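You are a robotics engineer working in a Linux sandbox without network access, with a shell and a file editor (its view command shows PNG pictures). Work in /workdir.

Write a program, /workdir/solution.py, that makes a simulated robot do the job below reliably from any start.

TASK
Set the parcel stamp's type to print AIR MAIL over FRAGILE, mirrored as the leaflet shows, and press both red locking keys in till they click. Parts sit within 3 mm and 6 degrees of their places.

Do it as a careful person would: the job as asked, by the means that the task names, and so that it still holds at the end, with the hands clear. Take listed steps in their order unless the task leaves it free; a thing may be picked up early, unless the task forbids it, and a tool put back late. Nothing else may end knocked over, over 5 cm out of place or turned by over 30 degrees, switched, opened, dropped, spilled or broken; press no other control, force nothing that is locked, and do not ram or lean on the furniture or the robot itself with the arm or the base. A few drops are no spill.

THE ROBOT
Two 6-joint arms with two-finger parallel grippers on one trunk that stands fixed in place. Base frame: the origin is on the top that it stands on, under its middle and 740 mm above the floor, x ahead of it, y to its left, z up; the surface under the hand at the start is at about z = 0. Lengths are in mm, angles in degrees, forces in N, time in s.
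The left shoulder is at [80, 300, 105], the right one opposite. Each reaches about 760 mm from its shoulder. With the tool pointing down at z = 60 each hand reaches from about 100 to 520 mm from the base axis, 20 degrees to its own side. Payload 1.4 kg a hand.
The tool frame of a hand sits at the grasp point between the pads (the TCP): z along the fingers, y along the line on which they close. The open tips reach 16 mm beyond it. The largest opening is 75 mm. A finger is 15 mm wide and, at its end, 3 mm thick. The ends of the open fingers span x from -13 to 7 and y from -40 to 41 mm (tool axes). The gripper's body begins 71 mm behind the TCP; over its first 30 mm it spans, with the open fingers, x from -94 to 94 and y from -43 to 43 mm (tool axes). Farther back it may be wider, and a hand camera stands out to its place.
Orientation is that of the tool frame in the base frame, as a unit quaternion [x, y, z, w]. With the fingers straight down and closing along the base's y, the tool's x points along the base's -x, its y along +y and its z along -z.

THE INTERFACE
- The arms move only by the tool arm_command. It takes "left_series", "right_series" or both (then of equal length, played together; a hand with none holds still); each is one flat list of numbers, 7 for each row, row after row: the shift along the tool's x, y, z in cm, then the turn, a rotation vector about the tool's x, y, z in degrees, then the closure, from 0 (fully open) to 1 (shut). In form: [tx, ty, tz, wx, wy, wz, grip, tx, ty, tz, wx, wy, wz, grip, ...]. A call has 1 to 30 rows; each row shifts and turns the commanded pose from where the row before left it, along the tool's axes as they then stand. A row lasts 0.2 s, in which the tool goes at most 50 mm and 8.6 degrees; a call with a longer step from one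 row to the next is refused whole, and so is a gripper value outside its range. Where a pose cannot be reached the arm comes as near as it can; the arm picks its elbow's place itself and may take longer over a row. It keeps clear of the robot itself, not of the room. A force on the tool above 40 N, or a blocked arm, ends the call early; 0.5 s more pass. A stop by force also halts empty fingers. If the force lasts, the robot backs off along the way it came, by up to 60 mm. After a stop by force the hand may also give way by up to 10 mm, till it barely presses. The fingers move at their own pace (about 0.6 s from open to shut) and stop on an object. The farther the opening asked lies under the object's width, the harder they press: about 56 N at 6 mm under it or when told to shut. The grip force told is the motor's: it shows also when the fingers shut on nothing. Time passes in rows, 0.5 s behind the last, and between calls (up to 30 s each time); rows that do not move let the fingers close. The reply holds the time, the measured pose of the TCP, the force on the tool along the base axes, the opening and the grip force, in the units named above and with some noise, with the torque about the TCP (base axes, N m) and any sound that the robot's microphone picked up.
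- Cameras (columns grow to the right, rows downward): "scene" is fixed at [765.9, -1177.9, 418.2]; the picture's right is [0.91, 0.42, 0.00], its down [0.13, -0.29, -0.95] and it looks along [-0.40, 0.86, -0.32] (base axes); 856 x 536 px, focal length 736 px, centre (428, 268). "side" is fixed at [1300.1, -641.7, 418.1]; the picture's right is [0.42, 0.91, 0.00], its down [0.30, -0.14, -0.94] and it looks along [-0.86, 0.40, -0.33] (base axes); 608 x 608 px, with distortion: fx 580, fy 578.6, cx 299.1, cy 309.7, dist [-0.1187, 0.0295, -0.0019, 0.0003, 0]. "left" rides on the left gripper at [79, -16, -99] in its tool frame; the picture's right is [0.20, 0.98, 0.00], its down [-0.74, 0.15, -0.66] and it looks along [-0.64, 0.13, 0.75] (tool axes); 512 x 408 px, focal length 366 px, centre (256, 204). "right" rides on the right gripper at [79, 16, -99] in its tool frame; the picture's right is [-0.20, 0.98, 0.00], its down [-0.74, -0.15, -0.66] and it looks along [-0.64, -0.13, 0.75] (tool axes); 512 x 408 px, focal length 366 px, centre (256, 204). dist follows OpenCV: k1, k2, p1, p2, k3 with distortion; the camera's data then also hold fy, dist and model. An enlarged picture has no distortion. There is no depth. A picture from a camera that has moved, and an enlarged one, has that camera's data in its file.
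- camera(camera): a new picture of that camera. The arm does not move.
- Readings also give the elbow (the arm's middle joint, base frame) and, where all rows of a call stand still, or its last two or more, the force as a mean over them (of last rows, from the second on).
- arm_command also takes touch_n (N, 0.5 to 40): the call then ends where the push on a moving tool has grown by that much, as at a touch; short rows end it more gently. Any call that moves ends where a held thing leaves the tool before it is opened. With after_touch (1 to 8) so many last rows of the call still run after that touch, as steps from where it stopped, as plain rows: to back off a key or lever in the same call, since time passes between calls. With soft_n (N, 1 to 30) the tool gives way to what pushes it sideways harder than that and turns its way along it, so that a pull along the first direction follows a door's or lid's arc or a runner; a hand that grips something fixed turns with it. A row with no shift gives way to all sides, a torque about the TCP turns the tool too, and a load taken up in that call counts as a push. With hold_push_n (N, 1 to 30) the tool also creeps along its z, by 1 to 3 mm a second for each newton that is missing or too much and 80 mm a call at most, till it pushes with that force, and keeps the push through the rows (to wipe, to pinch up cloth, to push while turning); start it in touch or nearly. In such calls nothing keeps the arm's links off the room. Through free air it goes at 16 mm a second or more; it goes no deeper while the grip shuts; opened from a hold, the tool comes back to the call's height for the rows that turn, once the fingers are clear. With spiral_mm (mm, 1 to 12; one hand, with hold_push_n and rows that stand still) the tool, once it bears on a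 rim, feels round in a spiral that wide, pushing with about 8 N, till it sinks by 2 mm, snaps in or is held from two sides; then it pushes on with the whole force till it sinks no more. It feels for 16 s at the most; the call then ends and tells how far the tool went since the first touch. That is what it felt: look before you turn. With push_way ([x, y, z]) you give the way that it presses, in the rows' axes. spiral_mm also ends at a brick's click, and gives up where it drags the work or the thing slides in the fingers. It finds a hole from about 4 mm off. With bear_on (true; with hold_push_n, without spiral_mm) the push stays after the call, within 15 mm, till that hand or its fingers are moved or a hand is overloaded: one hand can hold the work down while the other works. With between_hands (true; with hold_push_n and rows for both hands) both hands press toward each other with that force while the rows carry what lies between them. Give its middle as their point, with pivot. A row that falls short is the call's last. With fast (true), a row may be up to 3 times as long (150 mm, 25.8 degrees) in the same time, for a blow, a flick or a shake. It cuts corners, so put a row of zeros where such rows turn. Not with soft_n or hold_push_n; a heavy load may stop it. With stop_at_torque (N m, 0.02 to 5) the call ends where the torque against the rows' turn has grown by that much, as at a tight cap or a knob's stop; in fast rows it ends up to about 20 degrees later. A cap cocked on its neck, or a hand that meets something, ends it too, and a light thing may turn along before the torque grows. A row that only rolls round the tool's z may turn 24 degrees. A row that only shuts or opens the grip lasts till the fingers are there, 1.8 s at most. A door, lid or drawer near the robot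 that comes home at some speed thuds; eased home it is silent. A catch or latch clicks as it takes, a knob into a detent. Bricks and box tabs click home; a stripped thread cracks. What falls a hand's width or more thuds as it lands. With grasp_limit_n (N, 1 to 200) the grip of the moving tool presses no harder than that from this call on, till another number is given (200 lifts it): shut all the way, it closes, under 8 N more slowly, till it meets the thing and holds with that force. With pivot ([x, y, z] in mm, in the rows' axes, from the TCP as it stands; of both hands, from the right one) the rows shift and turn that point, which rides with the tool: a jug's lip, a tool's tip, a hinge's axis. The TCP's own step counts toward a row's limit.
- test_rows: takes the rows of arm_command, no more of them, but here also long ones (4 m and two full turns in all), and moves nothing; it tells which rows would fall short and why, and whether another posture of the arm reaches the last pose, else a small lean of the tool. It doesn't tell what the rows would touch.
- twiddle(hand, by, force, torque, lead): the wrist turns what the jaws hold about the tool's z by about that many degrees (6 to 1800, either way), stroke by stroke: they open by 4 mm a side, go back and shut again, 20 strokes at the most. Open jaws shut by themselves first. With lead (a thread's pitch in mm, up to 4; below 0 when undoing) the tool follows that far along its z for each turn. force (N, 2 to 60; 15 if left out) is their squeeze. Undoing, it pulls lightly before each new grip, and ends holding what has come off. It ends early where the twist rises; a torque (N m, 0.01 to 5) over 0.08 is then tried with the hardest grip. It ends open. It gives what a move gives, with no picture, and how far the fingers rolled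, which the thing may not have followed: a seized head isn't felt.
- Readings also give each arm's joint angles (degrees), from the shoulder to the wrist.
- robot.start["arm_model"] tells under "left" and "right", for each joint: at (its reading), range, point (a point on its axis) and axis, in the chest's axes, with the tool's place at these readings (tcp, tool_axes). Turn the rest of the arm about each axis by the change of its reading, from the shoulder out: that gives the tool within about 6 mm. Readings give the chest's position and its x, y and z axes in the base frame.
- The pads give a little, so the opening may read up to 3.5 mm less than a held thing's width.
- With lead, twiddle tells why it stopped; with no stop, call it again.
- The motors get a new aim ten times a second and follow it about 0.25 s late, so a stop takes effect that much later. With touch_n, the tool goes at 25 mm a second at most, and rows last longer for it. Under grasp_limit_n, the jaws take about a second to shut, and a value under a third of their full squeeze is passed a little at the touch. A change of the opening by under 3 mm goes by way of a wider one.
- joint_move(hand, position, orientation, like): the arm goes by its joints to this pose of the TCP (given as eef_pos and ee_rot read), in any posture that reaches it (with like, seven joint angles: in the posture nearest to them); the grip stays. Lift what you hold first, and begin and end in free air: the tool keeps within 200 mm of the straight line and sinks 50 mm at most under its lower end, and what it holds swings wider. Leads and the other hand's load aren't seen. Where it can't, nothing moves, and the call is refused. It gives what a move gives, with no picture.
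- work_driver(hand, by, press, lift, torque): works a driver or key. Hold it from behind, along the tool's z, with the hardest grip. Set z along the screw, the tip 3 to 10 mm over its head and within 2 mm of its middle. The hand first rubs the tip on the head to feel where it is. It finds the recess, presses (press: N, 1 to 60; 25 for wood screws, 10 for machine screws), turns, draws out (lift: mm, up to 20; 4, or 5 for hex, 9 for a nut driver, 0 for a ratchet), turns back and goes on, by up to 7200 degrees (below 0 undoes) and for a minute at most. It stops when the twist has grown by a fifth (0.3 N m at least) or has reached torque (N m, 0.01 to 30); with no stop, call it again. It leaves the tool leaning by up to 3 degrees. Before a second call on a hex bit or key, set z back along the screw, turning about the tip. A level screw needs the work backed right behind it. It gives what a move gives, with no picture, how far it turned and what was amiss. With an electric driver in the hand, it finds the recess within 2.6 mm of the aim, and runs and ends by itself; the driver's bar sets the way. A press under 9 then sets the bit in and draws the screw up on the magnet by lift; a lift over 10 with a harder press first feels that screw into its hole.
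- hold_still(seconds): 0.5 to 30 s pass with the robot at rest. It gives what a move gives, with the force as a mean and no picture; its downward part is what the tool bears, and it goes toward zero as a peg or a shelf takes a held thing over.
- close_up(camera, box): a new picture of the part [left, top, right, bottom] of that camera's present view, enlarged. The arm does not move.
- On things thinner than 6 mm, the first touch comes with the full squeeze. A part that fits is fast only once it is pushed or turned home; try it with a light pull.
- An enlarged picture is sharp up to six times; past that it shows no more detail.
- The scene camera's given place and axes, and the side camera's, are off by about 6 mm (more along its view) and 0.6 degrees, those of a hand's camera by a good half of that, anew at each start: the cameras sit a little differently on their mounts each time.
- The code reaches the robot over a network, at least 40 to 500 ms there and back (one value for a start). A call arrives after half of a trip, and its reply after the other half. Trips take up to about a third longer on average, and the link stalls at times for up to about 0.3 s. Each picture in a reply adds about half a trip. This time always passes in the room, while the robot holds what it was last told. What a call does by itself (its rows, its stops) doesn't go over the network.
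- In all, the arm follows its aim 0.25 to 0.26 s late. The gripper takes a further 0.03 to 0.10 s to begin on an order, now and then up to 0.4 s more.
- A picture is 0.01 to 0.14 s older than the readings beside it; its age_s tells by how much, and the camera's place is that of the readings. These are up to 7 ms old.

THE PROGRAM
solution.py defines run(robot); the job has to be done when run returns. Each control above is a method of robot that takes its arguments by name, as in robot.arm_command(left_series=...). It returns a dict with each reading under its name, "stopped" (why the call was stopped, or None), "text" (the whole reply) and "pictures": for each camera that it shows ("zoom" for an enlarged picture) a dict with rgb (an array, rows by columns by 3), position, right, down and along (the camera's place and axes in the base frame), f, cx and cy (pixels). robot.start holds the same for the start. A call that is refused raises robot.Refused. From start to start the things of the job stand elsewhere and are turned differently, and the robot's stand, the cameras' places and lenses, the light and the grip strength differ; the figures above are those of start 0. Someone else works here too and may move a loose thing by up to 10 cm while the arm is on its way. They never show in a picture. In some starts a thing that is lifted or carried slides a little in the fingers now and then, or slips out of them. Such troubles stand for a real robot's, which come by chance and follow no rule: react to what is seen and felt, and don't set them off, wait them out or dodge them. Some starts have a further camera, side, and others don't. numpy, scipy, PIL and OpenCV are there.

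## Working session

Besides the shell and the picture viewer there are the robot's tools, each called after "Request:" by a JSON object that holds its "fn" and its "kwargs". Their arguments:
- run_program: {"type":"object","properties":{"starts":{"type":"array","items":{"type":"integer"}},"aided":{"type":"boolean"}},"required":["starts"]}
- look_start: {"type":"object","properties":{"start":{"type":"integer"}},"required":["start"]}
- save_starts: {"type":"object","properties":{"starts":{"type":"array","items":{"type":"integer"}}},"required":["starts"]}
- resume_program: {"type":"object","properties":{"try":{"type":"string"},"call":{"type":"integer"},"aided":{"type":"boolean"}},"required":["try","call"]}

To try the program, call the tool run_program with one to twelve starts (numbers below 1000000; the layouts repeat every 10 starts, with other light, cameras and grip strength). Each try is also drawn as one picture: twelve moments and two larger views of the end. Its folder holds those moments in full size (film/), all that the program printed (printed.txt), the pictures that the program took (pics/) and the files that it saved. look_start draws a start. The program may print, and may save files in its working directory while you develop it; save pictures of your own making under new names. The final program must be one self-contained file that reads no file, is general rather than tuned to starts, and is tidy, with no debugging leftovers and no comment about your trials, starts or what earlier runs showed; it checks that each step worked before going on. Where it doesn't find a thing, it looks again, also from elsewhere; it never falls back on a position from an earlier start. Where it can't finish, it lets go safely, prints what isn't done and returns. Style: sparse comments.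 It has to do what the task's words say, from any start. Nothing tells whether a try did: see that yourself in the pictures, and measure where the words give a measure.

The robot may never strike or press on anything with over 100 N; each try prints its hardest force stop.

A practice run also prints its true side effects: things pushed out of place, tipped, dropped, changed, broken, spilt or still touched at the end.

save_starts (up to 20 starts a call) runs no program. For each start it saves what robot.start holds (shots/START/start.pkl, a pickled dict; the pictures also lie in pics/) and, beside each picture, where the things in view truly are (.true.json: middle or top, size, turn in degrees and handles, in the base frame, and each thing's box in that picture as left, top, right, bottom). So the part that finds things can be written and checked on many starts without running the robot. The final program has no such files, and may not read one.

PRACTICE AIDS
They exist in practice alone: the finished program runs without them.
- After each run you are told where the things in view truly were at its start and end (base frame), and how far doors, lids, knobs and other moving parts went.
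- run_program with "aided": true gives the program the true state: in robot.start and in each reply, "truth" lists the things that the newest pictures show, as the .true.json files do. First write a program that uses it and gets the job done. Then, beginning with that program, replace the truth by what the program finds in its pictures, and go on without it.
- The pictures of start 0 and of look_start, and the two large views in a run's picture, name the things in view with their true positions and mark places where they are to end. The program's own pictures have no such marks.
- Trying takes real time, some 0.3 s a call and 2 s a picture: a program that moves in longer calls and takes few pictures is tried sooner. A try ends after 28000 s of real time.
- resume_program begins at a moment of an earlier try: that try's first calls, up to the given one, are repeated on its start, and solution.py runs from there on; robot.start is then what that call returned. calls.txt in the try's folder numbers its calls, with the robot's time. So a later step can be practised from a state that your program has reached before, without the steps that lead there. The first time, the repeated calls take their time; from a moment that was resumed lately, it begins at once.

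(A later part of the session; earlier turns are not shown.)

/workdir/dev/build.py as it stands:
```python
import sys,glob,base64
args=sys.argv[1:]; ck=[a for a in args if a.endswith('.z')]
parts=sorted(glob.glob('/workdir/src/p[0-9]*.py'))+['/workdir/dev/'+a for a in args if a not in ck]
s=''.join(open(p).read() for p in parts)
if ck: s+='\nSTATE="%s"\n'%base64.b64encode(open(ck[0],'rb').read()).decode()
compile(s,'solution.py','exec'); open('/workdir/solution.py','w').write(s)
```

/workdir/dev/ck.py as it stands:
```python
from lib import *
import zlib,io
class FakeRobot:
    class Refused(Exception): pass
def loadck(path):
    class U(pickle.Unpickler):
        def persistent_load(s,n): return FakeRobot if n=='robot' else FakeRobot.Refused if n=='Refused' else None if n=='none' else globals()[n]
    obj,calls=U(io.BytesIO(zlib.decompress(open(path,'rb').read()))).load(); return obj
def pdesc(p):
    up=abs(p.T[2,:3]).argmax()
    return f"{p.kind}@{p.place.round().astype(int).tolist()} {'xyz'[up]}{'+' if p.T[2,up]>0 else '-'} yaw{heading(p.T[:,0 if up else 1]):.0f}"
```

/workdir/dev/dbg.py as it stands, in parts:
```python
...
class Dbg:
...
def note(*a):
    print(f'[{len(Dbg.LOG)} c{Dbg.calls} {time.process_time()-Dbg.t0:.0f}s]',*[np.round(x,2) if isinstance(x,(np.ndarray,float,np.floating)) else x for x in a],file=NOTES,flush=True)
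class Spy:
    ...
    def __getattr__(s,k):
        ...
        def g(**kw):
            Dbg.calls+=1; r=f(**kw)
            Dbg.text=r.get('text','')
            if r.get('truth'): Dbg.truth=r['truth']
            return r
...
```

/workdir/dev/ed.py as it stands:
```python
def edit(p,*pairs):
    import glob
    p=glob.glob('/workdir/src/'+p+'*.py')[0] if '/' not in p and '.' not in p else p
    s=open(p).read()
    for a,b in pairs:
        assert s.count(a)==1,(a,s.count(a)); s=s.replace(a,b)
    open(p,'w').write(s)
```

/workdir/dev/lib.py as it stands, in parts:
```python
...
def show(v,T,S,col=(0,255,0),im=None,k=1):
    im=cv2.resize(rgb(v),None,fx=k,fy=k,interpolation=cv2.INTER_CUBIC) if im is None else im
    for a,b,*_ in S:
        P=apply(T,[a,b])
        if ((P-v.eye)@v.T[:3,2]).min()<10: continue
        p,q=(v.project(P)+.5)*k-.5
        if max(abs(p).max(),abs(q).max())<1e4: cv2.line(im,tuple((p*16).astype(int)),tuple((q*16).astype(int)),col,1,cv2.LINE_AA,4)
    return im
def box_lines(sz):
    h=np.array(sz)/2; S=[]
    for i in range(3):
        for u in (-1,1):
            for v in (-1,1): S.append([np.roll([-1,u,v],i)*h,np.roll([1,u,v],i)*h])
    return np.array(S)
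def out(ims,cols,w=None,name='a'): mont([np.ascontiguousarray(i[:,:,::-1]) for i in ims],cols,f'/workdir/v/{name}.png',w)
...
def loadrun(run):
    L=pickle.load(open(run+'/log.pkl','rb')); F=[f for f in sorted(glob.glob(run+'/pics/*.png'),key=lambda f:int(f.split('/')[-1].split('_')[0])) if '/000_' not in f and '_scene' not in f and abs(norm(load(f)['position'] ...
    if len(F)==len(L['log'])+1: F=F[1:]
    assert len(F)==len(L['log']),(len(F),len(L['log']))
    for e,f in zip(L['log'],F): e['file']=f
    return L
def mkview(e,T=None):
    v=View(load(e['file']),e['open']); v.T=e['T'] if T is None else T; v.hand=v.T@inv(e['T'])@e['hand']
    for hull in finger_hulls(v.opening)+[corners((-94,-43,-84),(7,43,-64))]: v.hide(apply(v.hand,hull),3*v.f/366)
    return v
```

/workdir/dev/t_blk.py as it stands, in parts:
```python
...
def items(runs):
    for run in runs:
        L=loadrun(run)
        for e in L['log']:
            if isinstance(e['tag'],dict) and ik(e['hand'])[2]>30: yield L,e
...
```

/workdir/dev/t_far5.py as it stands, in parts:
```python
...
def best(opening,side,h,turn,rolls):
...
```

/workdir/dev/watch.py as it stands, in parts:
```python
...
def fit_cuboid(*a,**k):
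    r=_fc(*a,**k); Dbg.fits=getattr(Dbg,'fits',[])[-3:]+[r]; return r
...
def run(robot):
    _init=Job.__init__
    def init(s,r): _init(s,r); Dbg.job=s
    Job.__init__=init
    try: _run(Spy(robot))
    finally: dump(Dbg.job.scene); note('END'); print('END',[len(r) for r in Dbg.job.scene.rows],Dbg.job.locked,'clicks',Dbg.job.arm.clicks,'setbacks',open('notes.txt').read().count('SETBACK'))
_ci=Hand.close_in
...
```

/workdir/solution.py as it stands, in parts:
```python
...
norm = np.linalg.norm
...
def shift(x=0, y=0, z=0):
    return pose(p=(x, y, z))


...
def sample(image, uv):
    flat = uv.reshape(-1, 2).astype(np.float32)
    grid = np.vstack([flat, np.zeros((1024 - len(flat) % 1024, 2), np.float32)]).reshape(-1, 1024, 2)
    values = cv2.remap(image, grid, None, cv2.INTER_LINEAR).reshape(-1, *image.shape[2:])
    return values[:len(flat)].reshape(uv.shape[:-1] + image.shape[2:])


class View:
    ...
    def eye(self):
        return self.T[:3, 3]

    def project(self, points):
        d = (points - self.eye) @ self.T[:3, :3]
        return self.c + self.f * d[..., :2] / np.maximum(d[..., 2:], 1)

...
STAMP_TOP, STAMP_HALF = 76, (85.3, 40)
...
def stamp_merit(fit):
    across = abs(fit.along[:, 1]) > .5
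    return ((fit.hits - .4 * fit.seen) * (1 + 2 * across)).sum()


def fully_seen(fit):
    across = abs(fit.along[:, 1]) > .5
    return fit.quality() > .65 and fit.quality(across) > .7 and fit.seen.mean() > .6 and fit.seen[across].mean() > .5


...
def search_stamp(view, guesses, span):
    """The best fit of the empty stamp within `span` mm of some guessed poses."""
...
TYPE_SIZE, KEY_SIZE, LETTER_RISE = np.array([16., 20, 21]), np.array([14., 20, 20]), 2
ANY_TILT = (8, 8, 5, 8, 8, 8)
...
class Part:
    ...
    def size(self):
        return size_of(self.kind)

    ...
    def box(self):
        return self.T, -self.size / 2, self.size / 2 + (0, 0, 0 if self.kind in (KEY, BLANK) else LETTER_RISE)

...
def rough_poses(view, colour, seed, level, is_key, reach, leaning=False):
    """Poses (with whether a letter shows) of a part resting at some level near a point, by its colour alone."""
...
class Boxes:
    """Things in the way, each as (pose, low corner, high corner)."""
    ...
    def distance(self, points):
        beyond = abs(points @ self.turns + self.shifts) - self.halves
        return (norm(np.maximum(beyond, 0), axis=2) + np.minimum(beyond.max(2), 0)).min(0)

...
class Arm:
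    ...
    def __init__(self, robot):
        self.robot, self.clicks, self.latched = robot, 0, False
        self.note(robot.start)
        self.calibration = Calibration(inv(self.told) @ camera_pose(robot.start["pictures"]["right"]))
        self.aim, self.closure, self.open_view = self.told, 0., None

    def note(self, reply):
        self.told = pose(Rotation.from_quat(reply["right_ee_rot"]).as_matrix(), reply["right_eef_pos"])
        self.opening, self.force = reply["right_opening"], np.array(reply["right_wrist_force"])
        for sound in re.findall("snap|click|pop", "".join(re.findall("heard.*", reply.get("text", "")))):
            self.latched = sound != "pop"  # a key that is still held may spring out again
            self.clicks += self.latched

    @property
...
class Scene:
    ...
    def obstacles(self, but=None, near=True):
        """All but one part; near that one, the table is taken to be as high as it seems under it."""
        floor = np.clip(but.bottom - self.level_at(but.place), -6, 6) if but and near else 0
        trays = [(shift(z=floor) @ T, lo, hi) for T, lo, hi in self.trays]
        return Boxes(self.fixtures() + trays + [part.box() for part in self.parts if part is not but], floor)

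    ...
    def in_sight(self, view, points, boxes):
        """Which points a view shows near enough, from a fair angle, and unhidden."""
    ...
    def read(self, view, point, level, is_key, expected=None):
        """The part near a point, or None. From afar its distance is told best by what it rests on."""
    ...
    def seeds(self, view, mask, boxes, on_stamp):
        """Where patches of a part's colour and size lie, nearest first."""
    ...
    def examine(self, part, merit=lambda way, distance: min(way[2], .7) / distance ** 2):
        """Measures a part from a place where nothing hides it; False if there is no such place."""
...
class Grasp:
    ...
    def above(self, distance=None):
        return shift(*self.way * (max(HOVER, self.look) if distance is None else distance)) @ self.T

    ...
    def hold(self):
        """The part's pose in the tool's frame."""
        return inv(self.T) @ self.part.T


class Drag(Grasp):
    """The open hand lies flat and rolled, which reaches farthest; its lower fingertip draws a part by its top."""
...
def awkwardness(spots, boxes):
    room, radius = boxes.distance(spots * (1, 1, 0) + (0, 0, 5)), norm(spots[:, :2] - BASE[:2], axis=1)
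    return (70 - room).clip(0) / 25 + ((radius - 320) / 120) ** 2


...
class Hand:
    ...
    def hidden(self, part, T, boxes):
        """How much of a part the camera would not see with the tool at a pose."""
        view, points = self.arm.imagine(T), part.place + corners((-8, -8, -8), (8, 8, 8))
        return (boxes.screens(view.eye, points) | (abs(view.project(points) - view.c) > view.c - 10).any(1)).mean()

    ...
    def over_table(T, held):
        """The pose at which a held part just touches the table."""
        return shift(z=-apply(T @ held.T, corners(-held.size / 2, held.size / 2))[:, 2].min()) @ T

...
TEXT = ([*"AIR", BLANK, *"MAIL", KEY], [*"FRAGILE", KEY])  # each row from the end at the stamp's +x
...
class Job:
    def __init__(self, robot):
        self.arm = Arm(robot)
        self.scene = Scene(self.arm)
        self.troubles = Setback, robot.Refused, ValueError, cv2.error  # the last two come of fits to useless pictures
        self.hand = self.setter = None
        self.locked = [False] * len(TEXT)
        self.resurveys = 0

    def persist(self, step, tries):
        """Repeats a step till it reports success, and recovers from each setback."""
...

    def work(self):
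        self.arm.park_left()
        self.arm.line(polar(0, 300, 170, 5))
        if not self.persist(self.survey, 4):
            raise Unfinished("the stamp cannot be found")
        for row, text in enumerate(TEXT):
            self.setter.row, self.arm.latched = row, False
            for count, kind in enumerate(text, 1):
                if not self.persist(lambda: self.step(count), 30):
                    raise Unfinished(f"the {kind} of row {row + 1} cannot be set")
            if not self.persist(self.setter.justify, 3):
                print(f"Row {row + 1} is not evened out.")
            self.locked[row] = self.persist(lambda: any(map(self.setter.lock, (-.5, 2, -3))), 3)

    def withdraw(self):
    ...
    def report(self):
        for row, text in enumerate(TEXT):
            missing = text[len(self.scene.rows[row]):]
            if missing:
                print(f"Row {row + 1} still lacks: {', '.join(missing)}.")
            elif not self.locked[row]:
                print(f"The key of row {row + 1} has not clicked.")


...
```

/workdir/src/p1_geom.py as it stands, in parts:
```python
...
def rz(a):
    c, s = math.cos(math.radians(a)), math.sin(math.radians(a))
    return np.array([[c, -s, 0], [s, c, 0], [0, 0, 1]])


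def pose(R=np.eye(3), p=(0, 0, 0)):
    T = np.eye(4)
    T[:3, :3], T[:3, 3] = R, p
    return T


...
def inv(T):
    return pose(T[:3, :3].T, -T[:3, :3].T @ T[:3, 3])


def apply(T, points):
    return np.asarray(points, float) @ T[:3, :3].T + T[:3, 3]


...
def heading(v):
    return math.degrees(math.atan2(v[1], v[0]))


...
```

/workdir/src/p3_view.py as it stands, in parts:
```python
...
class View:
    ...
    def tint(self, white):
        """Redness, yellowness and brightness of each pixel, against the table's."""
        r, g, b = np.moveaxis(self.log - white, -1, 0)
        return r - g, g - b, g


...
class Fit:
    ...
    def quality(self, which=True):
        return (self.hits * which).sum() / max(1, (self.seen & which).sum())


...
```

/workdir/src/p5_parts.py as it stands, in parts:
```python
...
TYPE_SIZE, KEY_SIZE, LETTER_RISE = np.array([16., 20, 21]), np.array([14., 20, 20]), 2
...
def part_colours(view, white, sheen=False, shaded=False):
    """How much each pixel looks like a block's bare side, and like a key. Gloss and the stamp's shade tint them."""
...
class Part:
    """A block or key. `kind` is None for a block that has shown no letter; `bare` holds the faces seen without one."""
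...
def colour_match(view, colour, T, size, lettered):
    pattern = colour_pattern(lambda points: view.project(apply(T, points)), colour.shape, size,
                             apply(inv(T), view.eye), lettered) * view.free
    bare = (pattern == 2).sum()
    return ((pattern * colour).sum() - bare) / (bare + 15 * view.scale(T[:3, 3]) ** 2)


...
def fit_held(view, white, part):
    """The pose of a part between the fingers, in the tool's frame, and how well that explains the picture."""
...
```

View /workdir/v/a.png

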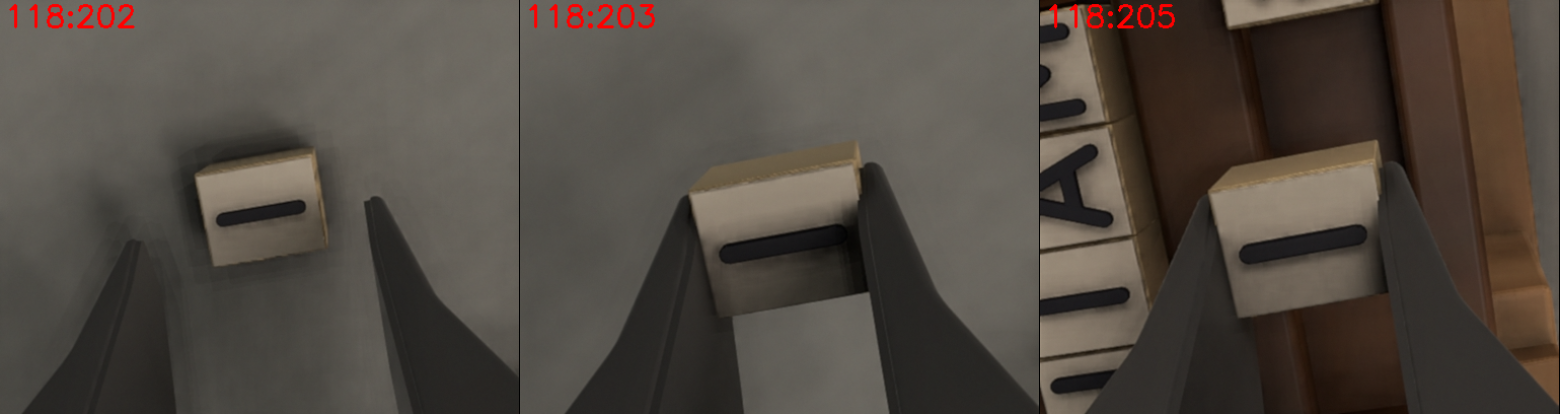

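```bash
cd /workdir/dev; cat > t_118.py <<'E'
from ck import *
L=loadrun('../runs/052_start118'); ims=[]
for n in (203,205):
    v=mkview(L['log'][n-1]); red,yel,br=v.tint(L['white']); col=part_colours(v,L['white'])[0]
    for name,(y,x) in dict(side=(165,270),face=(205,260),face2=(280,260),table=(60,260)).items(): print('  ',name,*[a[y-2:y+3,x-2:x+3].mean().round(3) for a in (red,yel,br,col)])
    p=Part('I',inv(v.hand)@pose(rz(heading(v.hand[:3,1])-90),apply(v.hand,(2.4,0,16.5))))
    f=fit_cuboid(v,col,v.hand@p.T,TYPE_SIZE,True,(.8,.5,5,.3,2,.3),v.hand[:3,:3]); print(f.quality(),colour_match(v,col,f.T,TYPE_SIZE,True),fit_held(v,L['white'],p)[1])
    ims+=[show(v,f.T,box_lines(TYPE_SIZE),im=show(v,v.hand@p.T,box_lines(TYPE_SIZE),(255,0,0))),np.uint8(np.dstack([col*255]*3))]
out(ims,4,380)
E
OMP_NUM_THREADS=1 python3 t_118.py; cat ../runs/05[12]_*/notes.txt | grep check_hold | awk '{print ($5<1)?"low":"ok"}' | sort | uniq -c
```

```text
   side 0.091 0.192 -0.211 1.0
   face 0.043 0.047 0.092 0.0
   face2 0.029 0.047 -0.612 0.0
   table -0.009 -0.005 -0.109 0.0
0.2663789065379017 -1.1329525874741642 0
   side 0.128 0.228 -0.076 1.0
   face 0.046 0.054 0.135 0.0
   face2 0.053 0.044 -0.131 0.0
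   table 0.198 0.095 -0.993 0.0
0.395717508652631 -2.514746512292521 0
     46 low
    922 ok
```

View /workdir/v/a.png

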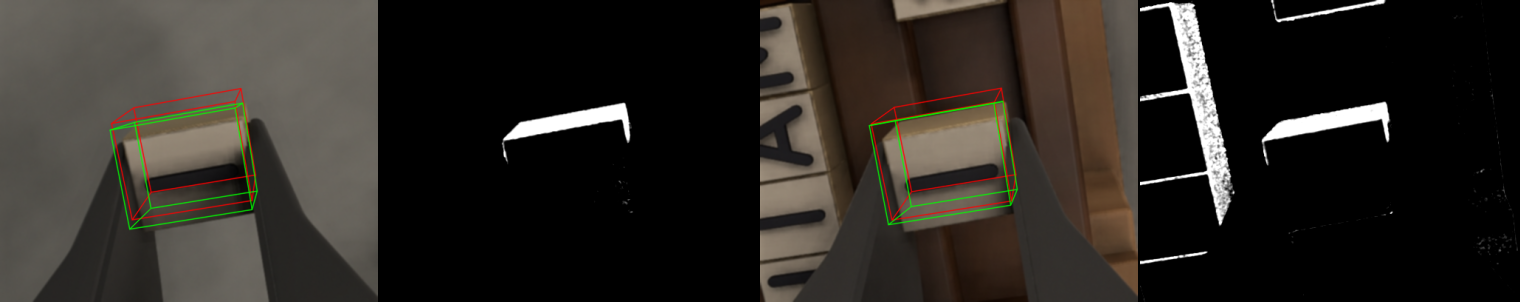

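```bash
cd /workdir/dev; python3 - <<'E'
from ed import edit
edit('p7',
("self.robot, self.clicks, self.latched = robot, 0, False","self.robot, self.clicks, self.pops, self.latched = robot, 0, 0, False"),
("""            self.latched = sound != "pop"  # a key that is still held may spring out again
            self.clicks += self.latched
""","""            self.latched = sound != "pop"  # a key that is pushed aside springs out again
            self.clicks += self.latched
            self.pops += not self.latched
"""))
edit('p93',
("        self.locked = [False] * len(TEXT)\n",""),
("""            self.locked[row] = self.persist(lambda: any(map(self.setter.lock, (-.5, 2, -3))), 3)
""","""            self.lock_row()
        for row in range(len(TEXT)):
            if self.loose_keys():
                self.setter.row, self.arm.latched = row, False
                self.lock_row()
"""),
("""    def work(self):
""","""    def lock_row(self):
        self.persist(lambda: any(map(self.setter.lock, (-.5, 2, -3))), 3)

    def loose_keys(self):
        return max(0, len(TEXT) - self.arm.clicks + self.arm.pops)

    def work(self):
"""),
("""            elif not self.locked[row]:
                print(f"The key of row {row + 1} has not clicked.")
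""","""        if self.loose_keys():
            print(f"Keys that have not clicked home: {self.loose_keys()}.")
"""))
edit('watch.py',("Dbg.job.locked,","'loose',Dbg.job.loose_keys(),"))
edit('dbg.py',("            if r.get('truth')","            if k not in ('arm_command','hold_still') and 'heard' in Dbg.text: note('HEARD IN',k,re.findall('heard.*',Dbg.text))\n            if r.get('truth')"))
E
python3 build.py; awk 'length>120{print FILENAME":"FNR": "length}' ../src/*.py | wc -l; awk 'length>120{print FILENAME":"FNR": "$0}' ../src/*.py | sed 's#../src/##; s/  */ /g'; python3 - <<'E'
import ast,re,collections
s=open('/workdir/solution.py').read(); t=ast.parse(s)
words=collections.Counter(re.findall(r'\w+',s))
names=[n.name for n in ast.walk(t) if isinstance(n,(ast.FunctionDef,ast.ClassDef))]+[n.id for n in ast.walk(t) if isinstance(n,ast.Name) and isinstance(n.ctx,ast.Store)]+[n.attr for n in ast.walk(t) if isinstance(n,ast.Attribute) and isinstance(n.ctx,ast.Store)]+[a.asname or a.name for n in ast.walk(t) if isinstance(n,(ast.Import,ast.ImportFrom)) for a in n.names]
print('once:',sorted({n for n in names if words[n]<2}))
for f in ast.walk(t):
    if isinstance(f,ast.FunctionDef):
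        loads={n.id for n in ast.walk(f) if isinstance(n,ast.Name) and isinstance(n.ctx,ast.Load)}
        un={n.id for n in ast.walk(f) if isinstance(n,ast.Name) and isinstance(n.ctx,ast.Store)}|{a.arg for a in f.args.args}
        if un-loads-{'_','self'}: print(f.name,un-loads-{'_','self'})
E
```

```text
19
p4_stamp.py:125: lines = [ground @ pose(rz(turn)) @ shift(y=depth) for turn in np.arange(-36, 37, 1.5) for depth in range(80, 420, 4)]
p5_parts.py:38: return [(axis, side) for axis in range(3) for side in (-1, 1) if side * eye[axis] - size[axis] / 2 > least * norm(eye)]
p5_parts.py:193: _, score, _, at = cv2.minMaxLoc(cv2.matchTemplate(patch, pattern, cv2.TM_CCORR) - float((pattern == 2).sum()))
p5_parts.py:220: return sample(view.log[..., 1], view.project(apply(T, np.dstack([x, y, 0 * x + TYPE_SIZE[2] / 2 + LETTER_RISE / 2]))))
p5_parts.py:262: poses = [(*rough, False) for rough in rough_poses(view, colour, seed, level, is_key, 12 if expected else 16, leaning)]
p5_parts.py:268: fit = fit_cuboid(view, colour, fit_cuboid(view, colour, T, size, lettered, ANY_TILT).T, size, lettered, ANY_TILT)
p8_scene.py:132: if fully_seen(fit) and stamp_merit(fit) > 1.1 * stamp_merit(search_stamp(view, [fit.T @ pose(rz(180))], 0)):
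p8_scene.py:273: seeds = [seed for seed in self.seeds(view, fresh, boxes, on_stamp) if all(norm(seed - t) > 8 for t in tried)]
p8_scene.py:321: """Looks at more of the table, first near the stamp or the last loss; False if no view would add so many spots."""
p8_scene.py:381: return self.in_sight(view, top, boxes).mean() ** 4 * way[2] ** 2 / norm(way) ** 2.5 * min(90, norm(view.eye - last))
p91_hand.py:119: room, gain = boxes.distance(path * (1, 1, 0) + (0, 0, 5)), -np.diff(awkwardness(path, boxes)).sum() - length / 150
p91_hand.py:136: self.table = np.float32([(0, 0), BASE[:2], scene.stamp[:2, 3]]) # an outline within which the table is sure to be
p91_hand.py:209: yield Drag(part, *way, *differential_evolution(cost, ranges, way, maxiter=25, popsize=6, seed=0, polish=False).x)
p91_hand.py:258: T = self.over_table(pose(rz(turn) @ tipped, spot - rz(turn) @ tipped @ hold[:3, 3]), grasp.part.at(hold))
p91_hand.py:276: spots = np.array([place + rz(turn)[:, 0] * length for turn in range(0, 360, 15) for length in (50, 80, 110, 140)])
p91_hand.py:326: if not looks and self.hidden(part, grasp.above(grasp.look), scene.obstacles(part)) > .5 and scene.examine(part):
p92_set.py:88: types = Boxes([part.at(self.stamp @ part.T).box() for row in self.scene.rows for part in row] + self.scene.leaflet)
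p92_set.py:103: self.stamp = shift(z=(STAMP_TOP + 1 - self.stamp[2, 3]) / 2) @ self.stamp # a picture tells height poorly
p92_set.py:166: if height < 4.5 or any(5 < other - height < 10 for other in heights.values()): # a rail's height below another
once: []
```

```bash
cd /workdir/dev; python3 - <<'E'
from ed import edit
edit('p4',("""    lines = [ground @ pose(rz(turn)) @ shift(y=depth) for turn in np.arange(-36, 37, 1.5) for depth in range(80, 420, 4)]
""","""    lines = [ground @ pose(rz(turn)) @ shift(y=depth)
             for turn in np.arange(-36, 37, 1.5) for depth in range(80, 420, 4)]
"""))
edit('p5',
("""    return [(axis, side) for axis in range(3) for side in (-1, 1) if side * eye[axis] - size[axis] / 2 > least * norm(eye)]
""","""    return [(axis, side) for axis in range(3) for side in (-1, 1)
            if side * eye[axis] - size[axis] / 2 > least * norm(eye)]
"""),
("""            _, score, _, at = cv2.minMaxLoc(cv2.matchTemplate(patch, pattern, cv2.TM_CCORR) - float((pattern == 2).sum()))
""","""            scores = cv2.matchTemplate(patch, pattern, cv2.TM_CCORR) - float((pattern == 2).sum())
            _, score, _, at = cv2.minMaxLoc(scores)
"""),
("""    return sample(view.log[..., 1], view.project(apply(T, np.dstack([x, y, 0 * x + TYPE_SIZE[2] / 2 + LETTER_RISE / 2]))))
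""","""    z = np.full_like(x, (TYPE_SIZE[2] + LETTER_RISE) / 2)
    return sample(view.log[..., 1], view.project(apply(T, np.dstack([x, y, z]))))
"""),
("""    poses = [(*rough, False) for rough in rough_poses(view, colour, seed, level, is_key, 12 if expected else 16, leaning)]
""","""    reach = 12 if expected else 16
    poses = [(*rough, False) for rough in rough_poses(view, colour, seed, level, is_key, reach, leaning)]
"""),
("""        fit = fit_cuboid(view, colour, T, size, lettered)
        if leaning:
            fit = fit_cuboid(view, colour, fit_cuboid(view, colour, T, size, lettered, ANY_TILT).T, size, lettered, ANY_TILT)
""","""        fit = fit_cuboid(view, colour, T, size, lettered, ANY_TILT if leaning else NO_TILT)
        if leaning:
            fit = fit_cuboid(view, colour, fit.T, size, lettered, ANY_TILT)
"""),
("ANY_TILT = (8, 8, 5, 8, 8, 8)","ANY_TILT, NO_TILT = (8, 8, 5, 8, 8, 8), (8, 8, 5, .6, .6, 8)"),
("doubt=(8, 8, 5, .6, .6, 8)","doubt=NO_TILT"))
edit('p8',
("""                if fully_seen(fit) and stamp_merit(fit) > 1.1 * stamp_merit(search_stamp(view, [fit.T @ pose(rz(180))], 0)):
""","""                reverse = search_stamp(view, [fit.T @ pose(rz(180))], 0)
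                if fully_seen(fit) and stamp_merit(fit) > 1.1 * stamp_merit(reverse):
"""),
("""                seeds = [seed for seed in self.seeds(view, fresh, boxes, on_stamp) if all(norm(seed - t) > 8 for t in tried)]
""","""                seeds = [seed for seed in self.seeds(view, fresh, boxes, on_stamp)
                         if all(norm(seed - other) > 8 for other in tried)]
"""),
("False if no view would add so many spots.","False if no view would add that much."),
("""            return self.in_sight(view, top, boxes).mean() ** 4 * way[2] ** 2 / norm(way) ** 2.5 * min(90, norm(view.eye - last))
""","""            novelty = min(90, norm(view.eye - last))
            return self.in_sight(view, top, boxes).mean() ** 4 * way[2] ** 2 / norm(way) ** 2.5 * novelty
"""))
edit('p91',
("""        room, gain = boxes.distance(path * (1, 1, 0) + (0, 0, 5)), -np.diff(awkwardness(path, boxes)).sum() - length / 150
""","""        room = boxes.distance(path * (1, 1, 0) + (0, 0, 5))
        gain = -np.diff(awkwardness(path, boxes)).sum() - length / 150
"""),
("# an outline within which the table is sure to be","# an outline that is sure to be table"),
("""            yield Drag(part, *way, *differential_evolution(cost, ranges, way, maxiter=25, popsize=6, seed=0, polish=False).x)
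""","""            best = differential_evolution(cost, ranges, way, maxiter=25, popsize=6, seed=0, polish=False)
            yield Drag(part, *way, *best.x)
"""),
("""                T = self.over_table(pose(rz(turn) @ tipped, spot - rz(turn) @ tipped @ hold[:3, 3]), grasp.part.at(hold))
""","""                R = rz(turn) @ tipped
                T = self.over_table(pose(R, spot - R @ hold[:3, 3]), grasp.part.at(hold))
"""),
("""        spots = np.array([place + rz(turn)[:, 0] * length for turn in range(0, 360, 15) for length in (50, 80, 110, 140)])
""","""        spots = place + [rz(turn)[:, 0] * length for turn in range(0, 360, 15) for length in (50, 80, 110, 140)]
"""),
("""            if not looks and self.hidden(part, grasp.above(grasp.look), scene.obstacles(part)) > .5 and scene.examine(part):
""","""            blind = self.hidden(part, grasp.above(grasp.look), scene.obstacles(part)) > .5
            if blind and not looks and scene.examine(part):
"""))
edit('p92',
("""        types = Boxes([part.at(self.stamp @ part.T).box() for row in self.scene.rows for part in row] + self.scene.leaflet)
""","""        types = Boxes([part.at(self.stamp @ part.T).box() for part in sum(self.scene.rows, [])] + self.scene.leaflet)
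"""),
("""                self.stamp = shift(z=(STAMP_TOP + 1 - self.stamp[2, 3]) / 2) @ self.stamp  # a picture tells height poorly
""","""                self.stamp = shift(z=(STAMP_TOP + 1 - self.stamp[2, 3]) / 2) @ self.stamp  # the height shows poorly
"""),
("""            if height < 4.5 or any(5 < other - height < 10 for other in heights.values()):  # a rail's height below another
""","""            below_a_rail = any(5 < other - height < 10 for other in heights.values())
            if height < 4.5 or below_a_rail:
"""))
E
python3 build.py; awk 'length>120{print FILENAME":"FNR": "$0}' ../solution.py; grep -n "#" ../solution.py | grep -v -- "# -----" | sed 's/^\([0-9]*\):.*#/\1 #/' | cut -c1-130; wc ../solution.py
```

```text
81 # the elbow is straight at 13.8, and unsteady near that
162 # boxes that may stand before what is fitted
315 # The stamp's frame lies in the middle of its top: x along the rows, y toward the long row.
318 # of the middle rail and the outer ones
319 # middle line, half length
509 # A part's frame lies in the middle of its body: x along the row, y toward its letter's head, z out of its face.
513 # a part's colour seems to reach this far beyond it
514 # profiles of edges
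517 # mirrored, as on the type; T, Y and P are spares
554 # a key's gloss hides grazed faces
567 # the letter stands out over this edge
777 # it may rest on a rib or a rail
828 # z the way in which it may have slid
964 # a key that is pushed aside springs out again
1077 # a line of sight, in the tool's axes, that passes well clear of the fingers
1080 # places right against the cradle
1091 # the parts that are set, in the stamp's frame
1163 # from here on, the aim makes up for the sag
1419 # only its wide side tells
1483 # the middle of the fingertips' end
1484 # its outline
1487 # the camera over the free channel, or the row
1488 # pitch on the camera's side, and on the other
1548 # else the foot does not show
1615 # an outline that is sure to be table
1617 # poses of the tool at which something went wrong
1919 # each row from the end at the stamp's +x
1920 # mm that the arm bends, unread, for each newton
1922 # how far the aim may run ahead of the soft arm
1943 # the row in work, and whether it is closed up
1972 # the rails tell little else
2017 # the height shows poorly
2201 # the last two come of fits to useless pictures
2250 # if it was turned, it stood on that side
  2349  14546 114998 ../solution.py
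```

```bash
cd /workdir/dev; cp -r ../src src_bak10; python3 build.py dbg.py watch.py
```

```text
(no output)
```

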